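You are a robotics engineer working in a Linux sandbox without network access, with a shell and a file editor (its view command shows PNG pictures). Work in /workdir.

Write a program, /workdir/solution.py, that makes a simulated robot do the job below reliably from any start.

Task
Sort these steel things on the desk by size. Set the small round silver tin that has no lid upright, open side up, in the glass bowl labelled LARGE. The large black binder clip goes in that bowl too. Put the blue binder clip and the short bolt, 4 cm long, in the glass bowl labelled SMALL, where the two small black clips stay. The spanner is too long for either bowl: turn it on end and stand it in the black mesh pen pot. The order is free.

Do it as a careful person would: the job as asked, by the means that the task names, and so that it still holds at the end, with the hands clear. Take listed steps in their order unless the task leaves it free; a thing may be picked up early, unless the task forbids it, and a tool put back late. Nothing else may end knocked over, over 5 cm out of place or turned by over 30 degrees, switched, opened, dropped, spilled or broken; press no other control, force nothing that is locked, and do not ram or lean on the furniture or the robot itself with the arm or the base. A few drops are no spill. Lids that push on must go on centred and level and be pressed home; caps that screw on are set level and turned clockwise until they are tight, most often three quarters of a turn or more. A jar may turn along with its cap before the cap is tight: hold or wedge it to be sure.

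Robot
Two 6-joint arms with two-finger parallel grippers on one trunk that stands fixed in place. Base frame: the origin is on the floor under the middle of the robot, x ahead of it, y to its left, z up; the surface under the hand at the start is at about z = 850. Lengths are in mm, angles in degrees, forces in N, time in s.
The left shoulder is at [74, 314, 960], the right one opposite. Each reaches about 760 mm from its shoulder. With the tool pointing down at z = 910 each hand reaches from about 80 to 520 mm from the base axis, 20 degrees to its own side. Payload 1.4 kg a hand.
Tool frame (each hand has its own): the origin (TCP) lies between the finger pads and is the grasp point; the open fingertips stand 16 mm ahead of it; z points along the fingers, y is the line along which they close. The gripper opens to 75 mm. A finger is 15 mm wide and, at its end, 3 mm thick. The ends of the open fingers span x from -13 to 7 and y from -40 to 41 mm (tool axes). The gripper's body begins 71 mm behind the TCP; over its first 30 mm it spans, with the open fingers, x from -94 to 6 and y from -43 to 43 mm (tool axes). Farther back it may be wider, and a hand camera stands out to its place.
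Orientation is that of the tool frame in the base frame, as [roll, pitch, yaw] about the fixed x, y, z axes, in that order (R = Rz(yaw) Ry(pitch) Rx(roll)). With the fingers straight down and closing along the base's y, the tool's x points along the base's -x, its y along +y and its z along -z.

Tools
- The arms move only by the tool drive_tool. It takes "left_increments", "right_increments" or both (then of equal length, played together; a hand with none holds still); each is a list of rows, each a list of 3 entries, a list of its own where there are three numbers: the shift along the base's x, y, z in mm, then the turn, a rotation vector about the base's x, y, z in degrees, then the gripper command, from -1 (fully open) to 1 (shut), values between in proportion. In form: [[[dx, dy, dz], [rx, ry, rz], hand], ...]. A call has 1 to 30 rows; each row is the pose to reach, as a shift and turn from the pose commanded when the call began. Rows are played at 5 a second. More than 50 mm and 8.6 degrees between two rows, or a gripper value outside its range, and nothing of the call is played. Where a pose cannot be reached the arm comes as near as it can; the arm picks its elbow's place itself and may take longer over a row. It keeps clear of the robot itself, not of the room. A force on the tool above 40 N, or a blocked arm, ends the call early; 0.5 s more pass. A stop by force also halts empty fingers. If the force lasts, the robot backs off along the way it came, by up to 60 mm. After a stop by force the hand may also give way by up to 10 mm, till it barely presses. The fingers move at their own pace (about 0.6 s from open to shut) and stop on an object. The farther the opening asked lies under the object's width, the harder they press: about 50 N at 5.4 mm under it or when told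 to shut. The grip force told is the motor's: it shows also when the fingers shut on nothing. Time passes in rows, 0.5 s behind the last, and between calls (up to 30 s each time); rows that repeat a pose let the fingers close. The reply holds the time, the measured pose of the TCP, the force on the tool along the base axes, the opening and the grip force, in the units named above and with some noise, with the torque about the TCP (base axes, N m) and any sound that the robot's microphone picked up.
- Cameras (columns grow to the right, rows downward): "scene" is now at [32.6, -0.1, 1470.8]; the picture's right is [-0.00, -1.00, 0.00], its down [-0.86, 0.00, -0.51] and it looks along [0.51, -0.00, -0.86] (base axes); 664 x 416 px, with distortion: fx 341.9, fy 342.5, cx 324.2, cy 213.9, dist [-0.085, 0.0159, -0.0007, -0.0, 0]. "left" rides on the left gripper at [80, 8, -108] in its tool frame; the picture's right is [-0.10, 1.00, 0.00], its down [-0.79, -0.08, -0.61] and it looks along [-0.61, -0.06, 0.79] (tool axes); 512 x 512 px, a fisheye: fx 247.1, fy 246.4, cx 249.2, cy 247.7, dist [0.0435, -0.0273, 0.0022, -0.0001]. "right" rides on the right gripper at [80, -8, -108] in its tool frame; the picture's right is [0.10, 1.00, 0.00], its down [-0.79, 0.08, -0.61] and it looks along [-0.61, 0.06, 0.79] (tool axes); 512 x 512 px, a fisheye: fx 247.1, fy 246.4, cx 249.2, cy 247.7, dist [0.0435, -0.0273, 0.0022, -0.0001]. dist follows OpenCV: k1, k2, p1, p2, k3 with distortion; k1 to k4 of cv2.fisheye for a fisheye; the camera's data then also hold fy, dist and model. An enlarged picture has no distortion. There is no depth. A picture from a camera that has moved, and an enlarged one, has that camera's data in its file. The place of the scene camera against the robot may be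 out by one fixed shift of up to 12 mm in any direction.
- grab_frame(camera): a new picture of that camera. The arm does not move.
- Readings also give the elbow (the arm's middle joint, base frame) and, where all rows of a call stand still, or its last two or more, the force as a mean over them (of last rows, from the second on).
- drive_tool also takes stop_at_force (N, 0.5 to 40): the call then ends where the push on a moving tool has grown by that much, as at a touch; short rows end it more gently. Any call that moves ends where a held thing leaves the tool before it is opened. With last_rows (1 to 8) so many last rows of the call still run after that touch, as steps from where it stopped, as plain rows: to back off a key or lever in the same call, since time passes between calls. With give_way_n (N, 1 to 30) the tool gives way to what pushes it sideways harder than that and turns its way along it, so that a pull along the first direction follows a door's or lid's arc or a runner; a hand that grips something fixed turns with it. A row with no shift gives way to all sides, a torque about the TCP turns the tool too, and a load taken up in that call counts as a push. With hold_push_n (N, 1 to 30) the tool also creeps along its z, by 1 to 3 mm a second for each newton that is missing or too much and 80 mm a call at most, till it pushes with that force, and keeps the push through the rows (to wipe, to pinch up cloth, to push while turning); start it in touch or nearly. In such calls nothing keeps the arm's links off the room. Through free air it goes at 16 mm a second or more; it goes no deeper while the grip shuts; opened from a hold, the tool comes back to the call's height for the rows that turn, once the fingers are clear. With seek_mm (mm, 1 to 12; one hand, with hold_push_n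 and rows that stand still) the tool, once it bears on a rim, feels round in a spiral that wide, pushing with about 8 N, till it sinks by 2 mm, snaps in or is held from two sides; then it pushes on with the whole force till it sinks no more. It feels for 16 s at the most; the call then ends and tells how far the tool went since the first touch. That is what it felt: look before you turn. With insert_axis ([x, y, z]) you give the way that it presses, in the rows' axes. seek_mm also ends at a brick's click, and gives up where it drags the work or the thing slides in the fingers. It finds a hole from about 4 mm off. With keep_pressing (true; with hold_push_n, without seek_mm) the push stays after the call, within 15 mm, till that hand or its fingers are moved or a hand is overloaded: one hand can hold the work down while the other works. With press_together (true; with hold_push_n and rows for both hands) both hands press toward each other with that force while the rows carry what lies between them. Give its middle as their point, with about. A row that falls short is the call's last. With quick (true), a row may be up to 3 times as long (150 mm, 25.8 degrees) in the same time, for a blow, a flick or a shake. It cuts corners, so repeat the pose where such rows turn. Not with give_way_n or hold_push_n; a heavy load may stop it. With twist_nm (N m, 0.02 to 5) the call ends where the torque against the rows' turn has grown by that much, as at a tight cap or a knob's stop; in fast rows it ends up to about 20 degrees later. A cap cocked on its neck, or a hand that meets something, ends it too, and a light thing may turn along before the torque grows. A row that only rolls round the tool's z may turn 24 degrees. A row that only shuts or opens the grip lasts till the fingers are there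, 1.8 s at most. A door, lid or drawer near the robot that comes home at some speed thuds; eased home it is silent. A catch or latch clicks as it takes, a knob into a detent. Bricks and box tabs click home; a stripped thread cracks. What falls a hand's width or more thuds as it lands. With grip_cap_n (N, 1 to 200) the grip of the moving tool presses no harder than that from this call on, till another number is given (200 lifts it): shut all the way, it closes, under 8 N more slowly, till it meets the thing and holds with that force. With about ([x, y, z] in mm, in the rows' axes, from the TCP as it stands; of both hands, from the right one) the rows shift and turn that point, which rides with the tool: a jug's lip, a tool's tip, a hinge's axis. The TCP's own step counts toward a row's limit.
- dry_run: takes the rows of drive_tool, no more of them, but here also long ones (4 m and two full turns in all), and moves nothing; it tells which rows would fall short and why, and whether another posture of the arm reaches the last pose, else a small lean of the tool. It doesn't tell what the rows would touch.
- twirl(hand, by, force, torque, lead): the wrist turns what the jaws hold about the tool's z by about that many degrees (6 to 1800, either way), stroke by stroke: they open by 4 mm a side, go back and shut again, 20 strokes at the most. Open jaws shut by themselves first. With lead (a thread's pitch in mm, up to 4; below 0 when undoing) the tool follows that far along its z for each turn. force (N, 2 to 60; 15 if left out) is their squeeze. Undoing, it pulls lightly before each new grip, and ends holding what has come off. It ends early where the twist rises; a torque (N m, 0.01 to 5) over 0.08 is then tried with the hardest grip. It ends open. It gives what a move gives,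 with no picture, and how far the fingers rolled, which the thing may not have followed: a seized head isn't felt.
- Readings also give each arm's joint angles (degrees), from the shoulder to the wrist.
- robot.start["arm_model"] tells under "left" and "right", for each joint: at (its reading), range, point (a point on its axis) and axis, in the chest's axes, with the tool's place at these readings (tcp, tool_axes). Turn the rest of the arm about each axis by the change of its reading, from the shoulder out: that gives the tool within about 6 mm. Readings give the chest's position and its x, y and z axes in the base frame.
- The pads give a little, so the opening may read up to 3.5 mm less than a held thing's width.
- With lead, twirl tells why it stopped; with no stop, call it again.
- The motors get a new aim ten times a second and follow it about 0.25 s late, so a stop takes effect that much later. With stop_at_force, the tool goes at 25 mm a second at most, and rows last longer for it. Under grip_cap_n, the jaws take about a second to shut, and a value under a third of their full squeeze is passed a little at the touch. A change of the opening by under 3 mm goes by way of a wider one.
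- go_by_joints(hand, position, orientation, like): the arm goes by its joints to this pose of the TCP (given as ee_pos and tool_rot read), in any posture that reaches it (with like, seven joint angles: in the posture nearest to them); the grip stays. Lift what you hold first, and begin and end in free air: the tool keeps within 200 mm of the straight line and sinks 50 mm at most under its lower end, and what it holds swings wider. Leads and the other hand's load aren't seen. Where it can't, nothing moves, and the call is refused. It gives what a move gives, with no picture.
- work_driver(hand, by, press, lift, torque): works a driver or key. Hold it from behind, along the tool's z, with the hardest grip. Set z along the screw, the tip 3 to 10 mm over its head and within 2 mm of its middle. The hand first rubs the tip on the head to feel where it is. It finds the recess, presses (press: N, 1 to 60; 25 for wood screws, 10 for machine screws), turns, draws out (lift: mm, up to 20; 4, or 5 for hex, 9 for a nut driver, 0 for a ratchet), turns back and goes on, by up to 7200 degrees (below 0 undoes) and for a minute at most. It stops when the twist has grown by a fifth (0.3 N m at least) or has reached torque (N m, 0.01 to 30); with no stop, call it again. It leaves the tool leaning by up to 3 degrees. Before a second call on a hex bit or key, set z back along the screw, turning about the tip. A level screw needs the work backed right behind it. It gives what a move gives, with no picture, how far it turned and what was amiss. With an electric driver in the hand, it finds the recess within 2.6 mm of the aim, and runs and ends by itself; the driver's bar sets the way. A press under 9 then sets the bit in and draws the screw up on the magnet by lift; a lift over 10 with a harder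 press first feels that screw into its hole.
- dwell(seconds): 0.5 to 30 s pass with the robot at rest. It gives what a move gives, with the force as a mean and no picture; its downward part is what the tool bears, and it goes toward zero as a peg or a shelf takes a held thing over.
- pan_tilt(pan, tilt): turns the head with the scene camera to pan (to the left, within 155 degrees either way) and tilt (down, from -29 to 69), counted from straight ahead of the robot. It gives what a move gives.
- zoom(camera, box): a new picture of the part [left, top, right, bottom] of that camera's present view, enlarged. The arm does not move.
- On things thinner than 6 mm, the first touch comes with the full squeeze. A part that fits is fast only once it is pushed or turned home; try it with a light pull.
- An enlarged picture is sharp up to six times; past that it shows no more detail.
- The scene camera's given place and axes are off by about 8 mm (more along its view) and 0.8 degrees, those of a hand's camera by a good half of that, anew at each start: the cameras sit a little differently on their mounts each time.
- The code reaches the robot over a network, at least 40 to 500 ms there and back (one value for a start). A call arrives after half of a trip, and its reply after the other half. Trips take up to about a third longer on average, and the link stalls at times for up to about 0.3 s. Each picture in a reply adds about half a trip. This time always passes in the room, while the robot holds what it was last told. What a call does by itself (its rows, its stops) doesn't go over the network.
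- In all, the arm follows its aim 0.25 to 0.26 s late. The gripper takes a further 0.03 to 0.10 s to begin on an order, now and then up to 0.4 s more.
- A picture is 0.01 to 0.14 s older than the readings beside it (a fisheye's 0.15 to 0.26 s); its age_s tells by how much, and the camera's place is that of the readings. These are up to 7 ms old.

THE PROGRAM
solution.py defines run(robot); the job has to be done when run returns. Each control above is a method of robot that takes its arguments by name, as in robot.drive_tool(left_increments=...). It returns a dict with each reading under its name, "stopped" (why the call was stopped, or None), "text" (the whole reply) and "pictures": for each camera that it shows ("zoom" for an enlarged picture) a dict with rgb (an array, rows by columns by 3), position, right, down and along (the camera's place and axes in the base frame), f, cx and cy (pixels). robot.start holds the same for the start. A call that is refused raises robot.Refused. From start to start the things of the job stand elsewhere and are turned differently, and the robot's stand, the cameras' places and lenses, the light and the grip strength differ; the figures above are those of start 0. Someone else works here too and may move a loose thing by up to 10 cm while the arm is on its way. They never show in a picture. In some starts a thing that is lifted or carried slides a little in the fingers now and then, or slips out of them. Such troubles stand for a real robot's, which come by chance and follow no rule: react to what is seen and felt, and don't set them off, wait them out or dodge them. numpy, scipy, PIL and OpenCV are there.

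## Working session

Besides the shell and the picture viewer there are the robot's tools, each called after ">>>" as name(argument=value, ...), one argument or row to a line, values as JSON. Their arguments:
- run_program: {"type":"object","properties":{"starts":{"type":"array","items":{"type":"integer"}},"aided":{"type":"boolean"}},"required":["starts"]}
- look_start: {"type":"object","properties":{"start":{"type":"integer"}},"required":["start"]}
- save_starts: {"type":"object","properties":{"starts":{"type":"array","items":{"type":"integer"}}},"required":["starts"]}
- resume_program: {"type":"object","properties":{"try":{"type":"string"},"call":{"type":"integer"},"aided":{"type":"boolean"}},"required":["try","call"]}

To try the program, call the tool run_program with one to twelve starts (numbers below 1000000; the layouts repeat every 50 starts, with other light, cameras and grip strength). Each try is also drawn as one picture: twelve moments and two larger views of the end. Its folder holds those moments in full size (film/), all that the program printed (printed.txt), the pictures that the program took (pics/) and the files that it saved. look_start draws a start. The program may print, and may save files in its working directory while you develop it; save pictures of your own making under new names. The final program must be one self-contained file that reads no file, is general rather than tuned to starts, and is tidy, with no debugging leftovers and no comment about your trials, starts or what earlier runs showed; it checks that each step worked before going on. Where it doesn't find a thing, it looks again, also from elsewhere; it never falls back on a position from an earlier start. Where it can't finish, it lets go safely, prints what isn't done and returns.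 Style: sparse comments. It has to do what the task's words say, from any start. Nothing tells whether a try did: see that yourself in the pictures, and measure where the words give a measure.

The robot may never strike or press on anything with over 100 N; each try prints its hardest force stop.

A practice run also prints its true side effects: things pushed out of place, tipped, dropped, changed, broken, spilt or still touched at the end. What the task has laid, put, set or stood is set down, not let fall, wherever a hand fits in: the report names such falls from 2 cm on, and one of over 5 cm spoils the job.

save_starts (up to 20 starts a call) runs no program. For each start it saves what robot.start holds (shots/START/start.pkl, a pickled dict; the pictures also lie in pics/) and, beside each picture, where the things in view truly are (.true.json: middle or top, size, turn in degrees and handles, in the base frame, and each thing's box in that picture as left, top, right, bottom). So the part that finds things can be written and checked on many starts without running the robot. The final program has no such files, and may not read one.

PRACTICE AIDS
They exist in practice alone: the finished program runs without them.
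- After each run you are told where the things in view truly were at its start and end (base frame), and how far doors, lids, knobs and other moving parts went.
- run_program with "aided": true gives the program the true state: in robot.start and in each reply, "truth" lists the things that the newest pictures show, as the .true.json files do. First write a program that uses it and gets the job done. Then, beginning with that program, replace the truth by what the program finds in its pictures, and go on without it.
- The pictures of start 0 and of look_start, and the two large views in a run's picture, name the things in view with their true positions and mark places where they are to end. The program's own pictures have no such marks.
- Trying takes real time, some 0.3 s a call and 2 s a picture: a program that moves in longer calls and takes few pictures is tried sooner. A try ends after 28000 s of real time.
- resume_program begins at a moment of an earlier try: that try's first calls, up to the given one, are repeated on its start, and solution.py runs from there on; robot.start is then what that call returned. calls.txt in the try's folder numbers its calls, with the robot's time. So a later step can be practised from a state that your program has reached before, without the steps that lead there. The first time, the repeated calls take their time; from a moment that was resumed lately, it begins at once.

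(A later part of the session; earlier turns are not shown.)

```bash
cd /workdir; cat src/p2_vision.py
```

```text
# ---------------------------------------------------------------- vision

class View:
    """A picture with its camera; blind marks the pixels that do not show the room."""

    def __init__(self, picture):
        self.rgb = picture["rgb"]
        self.eye = np.array(picture["position"], float)
        axes = np.column_stack([picture["right"], picture["down"], picture["along"]])
        self.axes = Rotation.from_matrix(axes).as_matrix()
        self.focal = np.array([picture["f"], picture.get("fy", picture["f"])], float)
        self.middle = np.array([picture["cx"], picture["cy"]], float)
        self.lens = np.array(picture.get("dist", np.zeros(5)), float)
        self.fisheye = picture.get("model") == "fisheye"
        self.bright = np.log(self.rgb.mean(2, dtype=np.float32) + 8)
        self.blind = np.zeros(self.bright.shape, np.uint8)
        if self.fisheye:
            inside = np.zeros_like(self.blind)
            fill_hull(inside, np.argwhere(blur(self.bright, 2) > np.log(40))[:, ::-1], 1)
            self.blind[grow(inside == 0, 6)] = 1

    def moved(self, error, pivot=None):
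        """The same picture with its camera shifted by error[:3] and turned by error[3:]."""
        pivot = self.eye if pivot is None else pivot
        other, rotation = copy.copy(self), turn(error[3:])
        other.eye, other.axes = pivot + error[:3] + rotation @ (self.eye - pivot), rotation @ self.axes
        return other

    def project(self, points):
        local, k = (points - self.eye) @ self.axes, self.lens
        if self.fisheye:
            radius = np.hypot(local[..., 0], local[..., 1]) + 1e-9
            angle = np.arctan2(radius, local[..., 2])
            a2 = np.minimum(angle, 1.25) ** 2
            flat = local[..., :2] * (angle * (1 + a2 * (k[0] + a2 * (k[1] + a2 * (k[2] + a2 * k[3])))) / radius)[..., None]
        else:
            flat = local[..., :2] / np.maximum(local[..., 2:], 1e-3)
            if k.any():
                r2 = np.minimum((flat ** 2).sum(-1, keepdims=True), 2.5)
                flat = flat * (1 + r2 * (k[0] + r2 * k[1]) + 2 * (flat @ k[3:1:-1])[..., None]) + r2 * k[3:1:-1]
        return flat * self.focal + self.middle

    def hide(self, hulls, margin):
        mask = np.zeros_like(self.blind)
        for points in hulls:
            dense = np.vstack([points, (points[:, None] + points[None]).reshape(-1, 3) / 2])
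            dense = dense[unit(dense - self.eye) @ self.axes[:, 2] > 0.2]
            if len(dense):
                fill_hull(mask, self.project(dense), 1)
        self.blind = self.blind | grow(mask, margin)

    def shows(self, pixels):
        return map_coordinates(self.blind, [pixels[..., 1], pixels[..., 0]], order=0, cval=1) == 0

    def flatten(self, grid, height=DESK):
        """The picture laid onto a level plane, and where that is valid."""
        points = grid.points(height)
        pixels = self.project(points).astype(np.float32)
        shrink = grid.step * self.focal[0] / np.linalg.norm(points.mean((0, 1)) - self.eye)
        source = self.rgb.astype(np.float32)
        rgb = cv2.remap(blur(source, 0.35 * shrink) if shrink > 1.3 else source, pixels, None, cv2.INTER_LINEAR)
        valid = cv2.remap(self.blind, pixels, None, cv2.INTER_NEAREST, borderValue=1) == 0
        return rgb, ~grow(~valid, 1) & (unit(points - self.eye)[..., 2] < -0.2)


def smooth_over(image, weight, sigma):
    """A wide blur that leaves out the pixels without weight."""
    size, shrink = weight.shape[::-1], max(1.0, sigma / 3)
    small = tuple(max(2, int(n / shrink)) for n in size)
    stack = np.dstack([image * (weight[..., None] if image.ndim == 3 else weight), weight]).astype(np.float32)
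    stack = blur(cv2.resize(stack, small, interpolation=cv2.INTER_AREA), sigma / shrink)
    mean = image[weight > 0].mean(0) if weight.any() else 0
    result = cv2.resize((stack[..., :-1] + 1e-3 * mean) / (stack[..., -1:] + 1e-3), size, interpolation=cv2.INTER_LINEAR)
    return result.astype(np.float32)


def edge_field(image, floor):
    """Edge strength and direction, the same for light on dark as for dark on light."""
    gx, gy = (cv2.Sobel(image, cv2.CV_32F, *order, scale=0.125) for order in ((1, 0), (0, 1)))
    return np.dstack([gx * gx - gy * gy, 2 * gx * gy]) / (gx * gx + gy * gy + floor ** 2)[..., None]


class Plan:
    """A top view that tells how each pixel stands out from the wood around it."""

    def __init__(self, grid, rgb, valid, eye):
        self.grid, self.rgb, self.valid, self.eye = grid, rgb, valid, eye
        log = np.log(rgb + 6)
        self.bright = log.mean(2)
        tone = np.dstack([self.bright, blur(log[..., 2] - log[..., 0], 0.6 / grid.step),
                          blur(log[..., 0] - log[..., 1], 0.6 / grid.step)])
        warm = valid & (tone[..., 1] <= np.percentile(tone[valid][:, 1], 60)) if valid.any() else ~valid
        wood = np.median(tone[warm], 0)
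        for limit in (0.13, 0.08, 0.07):
            off = np.abs(tone - wood)
            wood = smooth_over(tone, valid & (off[..., 0] < 0.45) & (off[..., 1:].max(2) < limit), 14 / grid.step)
        light, cool, red = np.moveaxis(tone - wood, 2, 0)
        dark = np.clip((-light - 0.4) / 0.35, 0, 1)
        grey = np.maximum(np.clip((cool - 0.05) / 0.1, 0, 1), np.clip((light - 0.15) / 0.15, 0, 1))
        blue = np.clip((cool + red - 0.28) / 0.14, 0, 1) * np.clip((cool - 0.42) / 0.16, 0, 1)
        self.layers = {"dark": dark * (1 - blue), "blue": blue, "pink": np.clip((red - 0.2) / 0.1, 0, 1),
                       "steel": grey * (1 - blue) * np.clip((light + 1.2) / 0.3, 0, 1)}
        self.layers["any"] = np.maximum.reduce([dark, grey, self.layers["pink"]])

    def exclude(self, hulls, margin):
        self.valid = self.valid & ~grow(self.grid.cover(cast(h, self.eye) for h in hulls), margin / self.grid.step)


def stencil(thing, eye, step):
    """Masks of how the thing looks from eye on a raster centred on it."""
    shape = SHAPES[thing.kind]
    flat = [[cast(thing.placed(points), eye) for points in group]
            for group in (shape.parts, shape.wires, shape.faces, shape.holes)]
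    reach = np.abs(np.vstack(sum(flat, []))[:, :2] - thing.at[:2]).max(0) + 9
    grid = Grid.around(thing.at, reach, step)
    body, face, hole = (grid.cover(flat[k]) for k in (0, 2, 3))
    wire = np.zeros(grid.shape, np.uint8)
    cv2.polylines(wire, [np.round(grid.cells(w) * 16).astype(np.int32) for w in flat[1]], False, 1,
                  max(1, round(1.2 / step)), shift=4)
    wire = (wire > 0) & ~body
    beside = cv2.distanceTransform(np.uint8(~body), cv2.DIST_L2, 3) * step * ~(grow(wire, 2 / step) | hole)
    border, margin = (beside > 1.2) & (beside < 3.6), (beside >= 3.6) & (beside < 8)
    edges = edge_field(blur((body * 1.0 + face).astype(np.float32), max(0.7, 0.6 / step)), 0.15 * step) * ~hole[..., None]
    return body & ~hole, border, margin, wire, edges.astype(np.float32)


def match(plan, kind, centre, shift, yaws):
    """The best fit of a thing's outline within shift of centre, over the given headings."""
    grid, shape = plan.grid, SHAPES[kind]
    slant = np.linalg.norm((centre - plan.eye)[:2]) / (plan.eye[2] - DESK - shape.height)
    reach = int((1.15 * shape.reach + (slant + 0.6) * shape.height + shift + 12) / grid.step)
    middle = np.rint(grid.cells(centre)).astype(int)
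    window = np.float32([[1, 0, reach - middle[0]], [0, 1, reach - middle[1]]])

    def crop(image):
        return cv2.warpAffine(np.float32(image), window, (2 * reach + 1,) * 2, flags=cv2.INTER_NEAREST)

    valid = crop(plan.valid)
    colour, anything = crop(plan.layers[shape.colour]) * valid, crop(plan.layers["any"]) * valid
    edges = edge_field(blur(crop(plan.bright), max(0.7, 0.5 / grid.step)), 0.04 * grid.step)
    edges = np.float32(edges * ~grow(valid == 0, 2)[..., None])
    span, best = int(np.ceil(shift / grid.step)), Thing(kind, centre, 0.0, -1.0)

    def total(image, mask):
        rows, columns = mask.shape[0] // 2 + span, mask.shape[1] // 2 + span
        part = image[reach - rows:reach + rows + 1, reach - columns:reach + columns + 1]
        return cv2.matchTemplate(part, np.float32(mask), cv2.TM_CCORR)

    for yaw in yaws:
        body, border, margin, wire, outline = stencil(Thing(kind, grid.place(middle), yaw), plan.eye, grid.step)
        if max(body.shape) // 2 + span > reach:
            continue
        seen = total(valid, body) / body.sum()
        score = total(colour, body) / body.sum() + total(edges, outline) / np.linalg.norm(outline, axis=2).sum()
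        score /= np.maximum(seen, 0.7)
        for layer, ring in ((colour, border), (anything, margin)):
            score -= total(layer, ring) / np.maximum(total(valid, ring), 0.3 * ring.sum())
        if wire.any():
            score += 0.4 * total(anything + 0.3 * (1 - valid), wire) / wire.sum() - 0.25
        _, top, _, cell = cv2.minMaxLoc(score / 2)
        if top > best.score:
            best = Thing(kind, grid.place(middle + np.array(cell) - span), yaw, top)
            best.seen = seen[cell[1], cell[0]]
    return best


def headings(kind, around=0.0, span=180.0, fineness=1.0):
    if kind == "tin":
        return [0.0]
    step = fineness * 150 / SHAPES[kind].reach
    count = int(np.ceil(span / step))
    return around + np.arange(-count, count + (span < 180)) * span / count


def search(plan, kind, back):
    """Likely places of a thing in a plan, up to x = back."""
    shape, step = SHAPES[kind], plan.grid.step
    area = stencil(Thing(kind, DESK * UP), 1e4 * UP, 1.0)[0].sum()
    mask = ((plan.layers[shape.colour] > 0.5) & plan.valid).astype(np.uint8)
    _, labels, stats, _ = cv2.connectedComponentsWithStats(cv2.morphologyEx(mask, cv2.MORPH_CLOSE, np.ones((5, 5))))
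    found = []
    for label, (left, top, width, height, size) in enumerate(stats[1:], 1):
        centre = plan.grid.place([left + width / 2, top + height / 2])
        if 0.2 * area < size * step ** 2 < area + 4500 and max(width, height) * step < 300 and centre[0] < back:
            spare = max(width, height) * step / 2 - (shape.reach if kind == "spanner" else 0)
            thing = match(plan, kind, centre, abs(spare) + 12, headings(kind, fineness=2))
            covered = grow(plan.grid.cover(cast(hull, plan.eye) for hull in thing.hulls()), 3 / step)
            thing.stray = ((labels == label) & ~covered).sum() * step ** 2 / area  #D
            if shape.colour != "steel":
                thing.score -= 0.5 * min(((labels == label) & ~covered).sum() * step ** 2 / area, 1)
            found.append(thing)
    return found


def rim_points(view, vessel, reach, count=90):
    """Where the dark line of a rim lies: model points, pixels, normals, and the share in view."""
    radius, height, width = RIMS[vessel.kind]
    points = circle(vessel.at + height * UP, radius, count)
    pixels = view.project(points)
    tangent = unit(np.roll(pixels, -1, 0) - np.roll(pixels, 1, 0))
    normal = tangent[:, ::-1] * [1, -1]
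    scale = view.focal[0] / np.linalg.norm(points.mean(0) - view.eye)
    line, reach = max(width * scale, 1.6), max(reach * scale, 1.5)
    flank = int(round(2 * line))
    offsets = np.arange(-int(2 * reach) - flank - 1, int(2 * reach) + flank + 2) / 2
    probes = pixels[:, None] + offsets[:, None] * normal[:, None]
    profile = np.mean([map_coordinates(view.bright, np.moveaxis(probes + k * tangent[:, None], 2, 0)[::-1],
                                       order=1, mode="nearest") for k in (-1, 0, 1)], 0)
    profile = gaussian_filter1d(profile, line / 2, axis=1)
    before, after = profile[:, :-2 * flank], profile[:, 2 * flank:]
    depth = 0.6 * np.minimum(before, after) + 0.2 * (before + after) - profile[:, flank:-flank]
    peak = depth[:, 1:-1].argmax(1) + 1
    a, b, c = (depth[np.arange(count), peak + k] for k in (-1, 0, 1))
    offset = offsets[flank + peak] + 0.25 * np.clip((a - c) / (a - 2 * b + c - 1e-9), -1, 1)
    visible = view.shows(probes[:, [0, len(offsets) // 2, -1]]).all(1) & (view.eye[2] > points[0, 2] + 10)
    good = visible & (b > 0.12) & (b >= np.maximum(a, c))
    return points[good], (pixels + offset[:, None] * normal)[good], normal[good] / scale, visible.mean()


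def fit_rim(view, vessel, reaches=(8, 4, 2, 2)):
    """The vessel moved onto its rim in the picture; its score is the share of the visible rim found."""
    vessel = Thing(vessel.kind, vessel.at)
    for reach in reaches:
        points, pixels, normals, vessel.seen = rim_points(view, vessel, reach)
        if len(points) < 10:
            vessel.score = 0.0
            return vessel
        centre = vessel.at + RIMS[vessel.kind][1] * UP

        def misfit(x):
            moved = points + [x[0], x[1], 0] + (points - centre) * x[2] / 50
            return np.append(((view.project(moved) - pixels) * normals).sum(1), x * [0.02, 0.02, 0.5])

        fit = least_squares(misfit, np.zeros(3), loss="cauchy", f_scale=reach / 4)
        vessel.at = vessel.at + [*fit.x[:2], 0]
        vessel.score = (np.abs(fit.fun[:-3]) < 1.2).sum() / (90 * vessel.seen)
    return vessel


def find_rims(plan, kind, count):
    """Candidate places of a kind of vessel, from the round dark lines in a plan."""
    radius, height, width = RIMS[kind]
    step, zoom = plan.grid.step, (plan.eye[2] - DESK) / (plan.eye[2] - DESK - height)
    size = 2 * int(width * zoom / step) + 3
    lines = np.minimum(cv2.morphologyEx(plan.bright, cv2.MORPH_BLACKHAT, np.ones((size, size))), 0.5) * plan.valid
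    rows, columns = np.indices((2 * int((radius * zoom + 14) / step) + 1,) * 2)
    distance = np.hypot(rows - rows.mean(), columns - columns.mean()) * step
    votes = np.full(lines.shape, -1, np.float32)
    for stretch in (0.955, 0.97, 0.985, 1.0, 1.015, 1.03, 1.045):
        off = distance - radius * zoom * stretch
        ring, outside = np.abs(off) < 1.2, np.abs(off - 6) < 1.5
        votes = np.maximum(votes, cv2.filter2D(lines, -1, (ring / ring.sum() - outside / outside.sum()).astype(np.float32)))
    found = []
    for _ in range(count):
        cell = cv2.minMaxLoc(votes)[3]
        cv2.circle(votes, cell, int(25 / step), -1, -1)
        found.append(Thing(kind, cast(plan.grid.place(cell), plan.eye, DESK + height) - height * UP))
    return found


def grain(bright, mask, scale):
    """Band-passed brightness with its contrast evened out."""
    mask = mask.astype(np.float32)
    near, far = (blur(bright * mask, s) / (blur(mask, s) + 1e-4) for s in (scale, 3.5 * scale))
    detail = (near - far) * mask
    return detail / np.sqrt(blur(detail * detail, 4 * scale) + 0.006 ** 2)


def stitch(tiles):
    """Joins enlarged pictures of one camera into a single view that looks straight down."""
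    grid, total, weight = Grid((240, -640), (840, 640), 0.7), 0, 0
    for tile in tiles:
        rgb, valid = tile.flatten(grid)
        share = np.minimum(cv2.distanceTransform(valid.astype(np.uint8), cv2.DIST_L2, 3), 40) ** 2
        total, weight = total + rgb * share[..., None], weight + share
    eye = tiles[0].eye
    focal, (column, row) = (eye[2] - DESK) / grid.step, grid.cells(eye)
    view = View({"rgb": total / (weight[..., None] + 1e-6), "position": eye, "right": (1, 0, 0), "down": (0, -1, 0),
                 "along": (0, 0, -1), "f": focal, "fy": -focal, "cx": column, "cy": row})
    view.blind[weight == 0] = 1
    return view


def level(view, vessels):
    """The error in the camera's height and tilt, from the known sizes of the rims."""
    x = np.zeros(3 + 2 * len(vessels))

    def unpack(x):
        return np.array([0, 0, x[0], x[1], x[2], 0]), np.pad(x[3:].reshape(-1, 2), ((0, 0), (0, 1)))

    for reach in (5, 3, 2, 1.5):
        error, shifts = unpack(x)
        rims = [rim_points(view.moved(error), Thing(v.kind, v.at + shift), reach, 180) for v, shift in zip(vessels, shifts)]

        def misfit(trial):
            error, moved = unpack(trial)
            camera = view.moved(error)
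            parts = [((camera.project(points + shift) - pixels) * normals).sum(1)
                     for (points, pixels, normals, _), shift in zip(rims, moved - shifts)]
            return np.concatenate(parts + [trial[:3] * [0.01, 0.15, 0.15]])

        x = least_squares(misfit, x, loss="cauchy", f_scale=reach / 5).x
    return unpack(x)[0]


def front_edge(plan, vessels):
    """The line x = offset + slope * y of the desk's front edge."""
    points = plan.grid.points()
    x, y = points[0, :, 0], points[:, 0, 1]
    step = gaussian_filter1d(plan.bright, 1.5 / plan.grid.step, axis=1, order=1)
    step *= ~grow(~plan.valid, 8) & (x < min(v.at[0] for v in vessels) - 50)
    rows, best = np.flatnonzero(np.abs(y) < 400)[::4], (-1.0, 0.0, 0.0)
    for slope in np.linspace(-0.06, 0.06, 41):
        columns = np.rint(np.arange(len(x)) + slope * y[rows, None] / plan.grid.step).astype(int)
        profile = np.median(step[rows[:, None], np.clip(columns, 0, len(x) - 1)], 0)
        best = max(best, (profile.max(), x[profile.argmax()], slope))
    return best[1:]


class Atlas:
    """The desk as the scene camera sees it, against which the hand cameras are placed."""

    def __init__(self, plan, depth, vessels):
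        self.plan, self.vessels, self.bright = plan, vessels, blur(plan.bright, 0.8)
        self.usable = plan.valid & (depth > -8) & (plan.grid.points()[..., 0] < max(v.at[0] for v in vessels) + 50)
        self.bare = self.usable & ~grow((blur(plan.layers["any"], 1.0) > 0.4) & (depth > 8), 5)

    def overlay(self, view, step, known):
        """The map and the picture on one raster, and where each is fit for comparing."""
        centre = view.eye + view.axes[:, 2] * [80, 80, 0]
        grid = Grid.around(centre, min(300, 2 * (view.eye[2] - DESK)), step)
        points = grid.points()
        rgb, seen = view.flatten(grid)
        seen &= (unit(points - view.eye)[..., 2] < -0.42) & (rgb.min(2) < 250)
        cells = self.plan.grid.cells(points).astype(np.float32)
        for mask, eye in ((seen, view.eye), (known := cv2.remap(known * np.uint8(1), cells, None, 0) > 0, self.plan.eye)):
            mask &= ~grow(grid.cover(cast(hull, eye) for v in self.vessels for hull in v.hulls()), 6 / step)
        return points, cv2.remap(self.bright, cells, None, cv2.INTER_LINEAR), known, np.log(rgb + 6).mean(2), seen

    def locate(self, views, shift=60, step=4):
        """The views, each shifted to where it fits the map best, the best first."""
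        fits, span = [], int(shift / step)
        for view in views:
            _, mapped, known, pictured, seen = self.overlay(view, step, self.usable)
            a, b = np.pad(grain(mapped, known, 1.2), span), grain(pictured, seen, 1.2)
            overlap = cv2.matchTemplate(np.pad(known, span).astype(np.float32), seen.astype(np.float32), cv2.TM_CCORR)
            _, top, _, cell = cv2.minMaxLoc(cv2.matchTemplate(a, b, cv2.TM_CCORR) / np.sqrt(overlap + 500))
            fits.append((top, view.moved(np.pad((np.array(cell) - span) * float(step), (0, 4)))))
        return [view for _, view in sorted(fits, key=lambda fit: -fit[0])]

    def register(self, view, step=2):
        """The view moved onto the map by wood grain and rims, the information on its pose, and the fit."""
        for scale, reach in ((4, 6), (3, 5), (2, 4), (1.4, 3), (1, 2), (1, 1.5), (1, 1.5)):
            points, mapped, known, pictured, seen = self.overlay(view, step, self.usable if scale > 1.5 else self.bare)
            both = known & seen
            a, b = grain(mapped, both, scale), grain(pictured, both, scale)
            inner = ~grow(~both, 1)
            if inner.sum() < 800:
                return view, None, 0.0
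            rays = points[inner] - view.eye
            motion = np.concatenate([np.broadcast_to(np.eye(3), (len(rays), 3, 3)),
                                     np.radians(np.cross(np.eye(3), rays[:, None]))], 1)
            motion = motion[..., :2] - motion[..., 2:] * (rays[:, :2] / rays[:, 2:])[:, None]
            slope = (motion @ np.dstack(np.gradient((a + b) / (2 * step))[::-1])[inner][..., None])[..., 0]
            weight = 1 / (1 + 4 * blur((b - a) ** 2, 3 * scale)[inner]) ** 2 / (1.8 * scale ** 2)
            rims = [rim_points(view, vessel, reach, 60)[:3] for vessel in self.vessels]
            rim, pixels, normals = (np.vstack(part) for part in zip(*rims))
            off = [((view.moved(e).project(rim) - pixels) * normals).sum(1) for e in np.eye(7, 6, -1) * 0.01]
            slope = np.vstack([slope, (np.column_stack(off[1:]) - off[0][:, None]) / 0.01])
            weight = np.append(weight, 1.5 / (1 + (3 * off[0] / reach) ** 2))
            information = slope.T @ (slope * weight[:, None]) + 0.01 * np.eye(6)
            view = view.moved(np.linalg.solve(information, slope.T @ (weight * np.append((b - a)[inner], -off[0]))))
        return view, information, np.corrcoef(a[inner], b[inner])[0, 1]
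```

```bash
cd /workdir; cat src/p3_desk.py; cat build.py; ls src
```

```text
# ---------------------------------------------------------------- the desk

LEAST_FIT = {"tin": 0.42, "large clip": 0.42, "blue clip": 0.35, "spanner": 0.3, "bolt": 0.22}
# what shows that a thing is in its vessel: the fit of the tin, and the area that each other thing changes
SIGNS = {"tin": 0.38, "large clip": 400, "blue clip": 180, "bolt": 140, "spanner": 150}


class Contents:
    """What a picture from above shows in a bowl."""

    def __init__(self, view, bowl):
        grid, level = Grid.around(bowl.at, 80, 0.5), DESK + 11
        plan = Plan(grid, *view.flatten(grid, level), view.eye)
        rim = np.zeros(grid.shape, np.uint8)
        line = cast(circle(bowl.at + RIMS["bowl"][1] * UP, RIMS["bowl"][0], 90), view.eye, level)
        width = 6 * (view.eye[2] - level) / (view.eye[2] - DESK - RIMS["bowl"][1])
        cv2.polylines(rim, [np.rint(grid.cells(line)).astype(np.int32)], True, 1, int(width / grid.step))
        label = cv2.morphologyEx(np.uint8(plan.layers["pink"] > 0.5), cv2.MORPH_CLOSE, np.ones((13, 13)))
        self.inside = plan.valid & (rim == 0) & ~grow(label, 4) & grid.cover([circle(bowl.at, 42)])
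        self.colours, self.cell = blur(np.log(plan.rgb + 20), 1.2), grid.step ** 2
        black, blue = (opened((plan.layers[colour] > 0.5) & self.inside, size) for colour, size in (("dark", 7), ("blue", 4)))
        contrast = cv2.morphologyEx(plan.bright, cv2.MORPH_GRADIENT, np.ones((5, 5)))
        covered = black | blue | opened((contrast > 0.45) & self.inside, 4)
        _, parts, stats, _ = cv2.connectedComponentsWithStats(np.uint8(grow(covered, 2)))
        covered &= stats[parts, cv2.CC_STAT_AREA] * self.cell > 150
        raised = view.moved(np.pad(-6.5 * UP, (0, 3)))
        self.tin = match(Plan(grid, *raised.flatten(grid), raised.eye), "tin", bowl.at, 28, [0.0])
        self.tin.at = self.tin.at + 6.5 * UP
        mouth = Grid.around(self.tin.at, 16, 0.5)
        shades = blur(np.log(view.flatten(mouth, self.tin.at[2] + self.tin.height)[0].mean(2) + 8), 1.2)
        self.hollow = np.ptp(np.percentile(shades[mouth.cover([circle(self.tin.at, 16)])], (4, 96))) > 0.28
        self.black, self.at, self.obstacles = black.sum() * self.cell, bowl.at, []
        if self.tin.score > SIGNS["tin"]:
            self.obstacles.append(self.tin)
            covered &= ~grow(grid.cover(cast(hull, view.eye, level) for hull in self.tin.hulls()), 6)
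        self.obstacles.append(Heap(grid, covered, 18))
        keep("inspect", view, bowl, self.tin)  #D

    def placed(self, at):
        """The things as obstacles, with the bowl at a new place."""
        obstacles = copy.deepcopy(self.obstacles)
        for obstacle in obstacles:
            obstacle.at = obstacle.at + at - self.at
        return obstacles

    def change(self, before):
        """The area that looks different from an earlier picture."""
        both, slack = self.inside & before.inside, np.ones((5, 5))
        now = self.colours - np.median((self.colours - before.colours)[both], 0)
        change = np.maximum(now - cv2.dilate(before.colours, slack), cv2.erode(before.colours, slack) - now).max(2)
        return opened((change > 0.17) & both, 4).sum() * self.cell


class Desk:
    """What is known of the desk: its map, the vessels, the loose things and the clutter."""

    def __init__(self, robot):
        self.robot, self.error = robot, None
        self.grid = Grid((260, -620), (820, 620), 1.0)
        self.vessels, self.things, self.clutter, self.foreign = {}, {}, [], {}
        self.edge = self.whole = self.view = self.atlas = None
        self.filled = False

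    def standing(self):
        """The vessels, and the room that the spanner takes once it is in the pot."""
        return [*self.vessels.values(), *([Thing("filled pot", self.vessels["pot"].at)] if self.filled else [])]

    def obstacles(self):
        return [*self.standing(), *self.things.values(), *self.clutter]

    def depth(self, points):
        return points[..., 0] - self.edge[0] - self.edge[1] * points[..., 1]

    def enlarge(self, point, half_angle):
        """An enlarged picture of the scene camera around a point."""
        half = half_angle * self.whole.focal[0] * np.array([1, 0.625])
        middle = np.clip(self.whole.project(np.array(point, float)), half, np.array(self.whole.blind.shape[::-1]) - half)
        box = [int(value) for value in (*(middle - half), *(middle + half))]
        return View(self.robot.zoom(camera="scene", box=box)["pictures"]["zoom"])

    def plan(self, view, grid, hidden=()):
        """A top view of the desk alone, without what the given things cover."""
        rgb, valid = view.flatten(grid)
        covered = grid.cover(cast(hull, view.eye) for thing in hidden for hull in thing.hulls())
        return Plan(grid, rgb, valid & (self.depth(grid.points()) > 1.5) & ~grow(covered, 1.5 / grid.step), view.eye)

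    def measure(self, view, guess, shift, span):
        """A thing's place and heading, within shift and span of a guess."""
        hidden = [thing for thing in (*self.standing(), *self.things.values()) if thing.kind != guess.kind]
        reach = guess.reach + shift + 2 * guess.height + 25
        for step, fineness in ((1.0, 1.0), (0.5, 0.25)):
            plan = self.plan(view, Grid.around(guess.at, reach, step), hidden)
            guess = match(plan, guess.kind, guess.at, shift, headings(guess.kind, guess.yaw, span, fineness))
            shift, span = 2.5, 200 / guess.reach
        return guess

    def find_vessels(self, view, reaches):
        """The two bowls and the pot, or None."""
        plan, found = Plan(self.grid, *view.flatten(self.grid), view.eye), []
        for kind, count, least in (("bowl", 2, 0.55), ("pot", 3, 0.42)):
            for fit in sorted((fit_rim(view, rim, reaches) for rim in find_rims(plan, kind, 4)), key=lambda v: -v.score):
                apart = all(np.linalg.norm(fit.at - other.at) > 75 for other in found)
                if fit.score > least and fit.seen > 0.5 and apart and len(found) < count:
                    found.append(fit)
            if len(found) < count:
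                return None
        return found

    def pot_change(self):
        """The area in and over the pot that looks different from the map."""
        room = Thing("filled pot", self.vessels["pot"].at)
        view = self.enlarge(room.at + 110 * UP, 0.2).moved(self.error)
        grid = Grid.around(cast(room.at + 110 * UP, view.eye), 170, 1.0)
        (now, seen), (before, known) = view.flatten(grid), self.view.flatten(grid)
        change = blur(np.log((now + 20) / (before + 20)), 1.0)
        change = np.abs(change - np.median(change[seen & known], 0)).max(2)
        keep("pot", view, room)  #D
        return opened((change > 0.3) & seen & known & grid.cover(cast(hull, view.eye) for hull in room.hulls()), 4).sum()

    def find_things(self, view, kinds):
        """Searches a view for the given kinds. What else lay on the desk when a thing was first found is not that thing."""
        plan = self.plan(view, self.grid, [*self.standing(), *self.things.values()])
        back = max(vessel.at[0] for vessel in self.vessels.values()) + 90
        for kind in sorted(kinds, key=list(LEAST_FIT).index):
            fits = sorted(search(plan, kind, back), key=lambda fit: np.linalg.norm(fit.at - self.vessels["pot"].at) / 3000 - fit.score)
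            note("search", kind, [(f.at[:2].round().tolist(), round(f.score, 2), round(f.stray, 2)) for f in fits if f.score > 0.7 * LEAST_FIT[kind]], level=2)  #D
            for fit in fits:
                if fit.score > LEAST_FIT[kind] and clearance(fit.at[None], self.foreign.get(kind, [])) > 3:
                    self.things[kind] = self.measure(view, fit, 4, 10)
                    plan.exclude(self.things[kind].hulls(), 3)
                    break
        return plan

    def scan(self):
        return stitch([self.enlarge((x, y, DESK), 0.27) for x in (400, 600) for y in (-330, 0, 330)])

    def aim_camera(self):
        """Finds a place for the head from which it sees the three vessels, and levels its camera on them."""
        for pan, tilt in ((0, 53), (0, 46), (12, 57), (-12, 57)):
            self.robot.pan_tilt(pan=pan, tilt=tilt)
            self.robot.dwell(seconds=0.5)
            self.whole = View(self.robot.grab_frame(camera="scene")["pictures"]["scene"])
            view = self.scan()
            vessels = self.find_vessels(view, (8, 5, 5))
            if vessels:
                self.error = level(view, vessels)
                return view
        raise Setback("the bowls and the pot were not found")

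    def survey(self, kinds):
        """Maps the desk anew; the arms have to be out of the way."""
        view = (self.aim_camera() if self.error is None else self.scan()).moved(self.error)
        vessels = self.find_vessels(view, (8, 4, 2, 2)) or self.find_vessels(view, (8, 5, 5))
        if not vessels:
            raise Setback("a bowl or the pot was not found")
        right, left = sorted(vessels[:2], key=lambda bowl: bowl.at[1])
        self.view, self.vessels, self.things = view, {"left": left, "right": right, "pot": vessels[2]}, {}
        plan = Plan(self.grid, *view.flatten(self.grid), view.eye)
        self.edge = self.edge or front_edge(plan, vessels)
        self.atlas = Atlas(plan, self.depth(self.grid.points()), vessels)
        plan = self.find_things(view, kinds)
        plan.exclude([hull for thing in (*vessels, *self.things.values()) for hull in thing.hulls()], 8)
        odd = (plan.layers["any"] > 0.5) & plan.valid & (self.depth(self.grid.points()) > 6)
        self.clutter = [Heap(self.grid, opened(odd, 4), 45)]
        self.foreign = dict.fromkeys(self.things, self.clutter) | self.foreign
        keep("survey", view, *vessels, *self.things.values())  #D
import glob,sys,re
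s=''.join(open(f).read() for f in sorted(glob.glob('/workdir/src/p*.py')))
if 'final' in sys.argv: s=''.join(l for l in s.splitlines(True) if not l.rstrip().endswith('#D'))
else: s+=open('/workdir/dev/devhead.py').read()
if 'drop' in sys.argv:
    kinds=[a.replace('_',' ') for a in sys.argv[sys.argv.index('drop')+2:]]
    s+='\nDROP_LOW = %s\nDROP_KINDS = %s\n'%(sys.argv[sys.argv.index('drop')+1], kinds or 'list(GOALS)')+open('/workdir/dev/drophook.py').read()
compile(s,'solution.py','exec'); open('/workdir/solution.py','w').write(s); print(len(s.splitlines()),'lines')
p1_geom.py
p2_vision.py
p3_desk.py
p4_arm.py
p5_plan.py
p6_job.py
```

```bash
cd /workdir; cp -r src src_019; python3 build.py final; awk 'length>120' solution.py | wc -l; awk 'length>120 {print FILENAME":"FNR": "length": "$0}' src/p*.py | grep -v '#D$' | cut -c1-200; python3 -m pyflakes solution.py 2>&1 | head; which black ruff flake8 pylint autopep8 yapf
```

```text
1816 lines
34
src/p1_geom.py:144: 122:     """New joint angles that lessen the error; a joint that runs out stays at its bound, and the others make up for it."""
src/p1_geom.py:224: 121:     outline = [(7, 0), (7, thick), (rib, thick if rib > back else 3 + 0.12 * depth), (back, 3 + 0.12 * depth), (back, 0)]
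src/p1_geom.py:272: 125:     return Shape(colour, [body * scale], 32 * scale, 13 * scale, [-3 * scale, 3.5 * scale], [wire * scale for wire in wires])
src/p1_geom.py:283: 125:     "bolt": Shape("steel", [rod(-21, -15.5, 6.4, 6)] + [rod(x, x + 12, 3.6, 5) for x in (-15.5, -3.5, 8.5)], 7.2, 8, [0, 5]),
src/p1_geom.py:332: 121:             return table[np.clip(row, 0, len(table) - 1).astype(int), np.minimum(column, table.shape[1] - 1).astype(int)]
src/p2_vision.py:37: 123:             flat = local[..., :2] * (angle * (1 + a2 * (k[0] + a2 * (k[1] + a2 * (k[2] + a2 * k[3])))) / radius)[..., None]
src/p2_vision.py:75: 121:     result = cv2.resize((stack[..., :-1] + 1e-3 * mean) / (stack[..., -1:] + 1e-3), size, interpolation=cv2.INTER_LINEAR)
src/p2_vision.py:125: 122:     edges = edge_field(blur((body * 1.0 + face).astype(np.float32), max(0.7, 0.6 / step)), 0.15 * step) * ~hole[..., None]
src/p2_vision.py:254: 124:         votes = np.maximum(votes, cv2.filter2D(lines, -1, (ring / ring.sum() - outside / outside.sum()).astype(np.float32)))
src/p2_vision.py:295: 124:         rims = [rim_points(view.moved(error), Thing(v.kind, v.at + shift), reach, 180) for v, shift in zip(vessels, shifts)]
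src/p2_vision.py:338: 122:         for mask, eye in ((seen, view.eye), (known := cv2.remap(known * np.uint8(1), cells, None, 0) > 0, self.plan.eye)):
src/p3_desk.py:23: 126:         black, blue = (opened((plan.layers[colour] > 0.5) & self.inside, size) for colour, size in (("dark", 7), ("blue", 4)))
src/p3_desk.py:79: 121:         middle = np.clip(self.whole.project(np.array(point, float)), half, np.array(self.whole.blind.shape[::-1]) - half)
src/p3_desk.py:103: 121:             for fit in sorted((fit_rim(view, rim, reaches) for rim in find_rims(plan, kind, 4)), key=lambda v: -v.score):
src/p3_desk.py:120: 121:         return opened((change > 0.3) & seen & known & grid.cover(cast(hull, view.eye) for hull in room.hulls()), 4).sum()
src/p3_desk.py:123: 124:         """Searches a view for the given kinds. What else lay on the desk when a thing was first found is not that thing."""
src/p3_desk.py:127: 135:             fits = sorted(search(plan, kind, back), key=lambda fit: np.linalg.norm(fit.at - self.vessels["pot"].at) / 3000 - fit.score)
src/p4_arm.py:62: 124:         return q + offsets, np.maximum(read[0], true[0] - offsets) + MARGIN, np.minimum(read[1], true[1] - offsets) - MARGIN
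src/p4_arm.py:127: 127:         lengths = np.maximum.reduce([np.linalg.norm(np.diff(p, axis=0), axis=1) / 36, np.abs(np.diff(path, axis=0)).max(1) / 7,
src/p4_arm.py:211: 131:             if stalled > 3.5 + 4 * max(height - 1, 0) and lag > feel - 1 or stalled > 6 and lag > slack + 6 or height + feel < 0.8:
src/p4_arm.py:275: 127:             guesses = [self.place_camera(view, view.q, self.fit + np.pad([bend, 0, twist], (3, 13))) for bend, twist in errors]
src/p4_arm.py:277: 125:                 placed, information, quality = max((placed, information, quality), atlas.register(guess), key=lambda r: r[2])
src/p4_arm.py:345: 122:             good = (spare > 4) & (clearance(points, self.desk.obstacles()) > 12) & (points[..., 2].min(1) > DESK + CRUISE)
src/p4_arm.py:354: 126:         stations = [((near + middle) / 2 - [70, 0, 0], 260, 0), (near - [70, 0, 0], 250, -80), (middle - [60, 0, 0], 240, 70),
src/p5_plan.py:67: 121:     p = (thing.placed(np.outer(grip, [1, 0, 0])) - R[:, :, 2] * ahead[:, None]) * [1, 1, 0] + np.outer(DESK + lowest, UP)
src/p5_plan.py:135: 134:         spots = np.vstack([bowl.at, circle(bowl.at, 9, 6), circle(bowl.at, 16, 12), circle(bowl.at, 22, 16), circle(bowl.at, 26, 16)])
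src/p5_plan.py:147: 132:     beside = clearance(points[:, :len(solid) + len(tips)] * np.float32([1, 1, 0]) + np.float32(DESK + 8) * np.float32(UP), contents)
src/p5_plan.py:161: 126:         drop = (1 + (load.kind == "tin")) * (fall + extra) + 3 * np.maximum(fall + extra - 16, 0) + 1000 * (fall + extra > 42)
src/p5_plan.py:162: 122:         move = cheapest(arm, p + extra * UP, R, opening, cost + drop, obstacles, 10, move.cost if move else limit) or move
src/p5_plan.py:216: 128:         if gaps.min() < min(gaps[0], 5) - 1 or gaps[-1] < min(gaps[0] + 5, FAR) or desk.depth(points + length * way).min() < 20:
src/p5_plan.py:220: 121:         p = (spot - (behind.max() + 10) * way - 16 * R[:, :, 2]) * [1, 1, 0] + np.outer(DESK + stand_off(R, opening), UP)
src/p6_job.py:37: 121:         return sorted((kind for kind in self.loose() if self.attempts[kind] < ATTEMPTS and self.misses[kind] < SEARCHES),
src/p6_job.py:119: 138:             for target in (bowl + out / 3 + [60, 0, 0], desk.vessels["pot"].at + [60, 0, 0], bowl + out - [90, 0, 0], bowl - [130, 0, 0]):
src/p6_job.py:132: 123:         scene = desk.enlarge(np.mean([vessel.at for vessel in desk.vessels.values()], 0) + 60 * UP, 0.42).moved(desk.error)
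python3.13: No module named pyflakeswhich: no black in (/usr/local/sbin:/usr/local/bin:/usr/sbin:/usr/bin:/sbin:/bin)
which: no ruff in (/usr/local/sbin:/usr/local/bin:/usr/sbin:/usr/bin:/sbin:/bin)
which: no flake8 in (/usr/local/sbin:/usr/local/bin:/usr/sbin:/usr/bin:/sbin:/bin)
which: no pylint in (/usr/local/sbin:/usr/local/bin:/usr/sbin:/usr/bin:/sbin:/bin)
which: no autopep8 in (/usr/local/sbin:/usr/local/bin:/usr/sbin:/usr/bin:/sbin:/bin)
which: no yapf in (/usr/local/sbin:/usr/local/bin:/usr/sbin:/usr/bin:/sbin:/bin)
```

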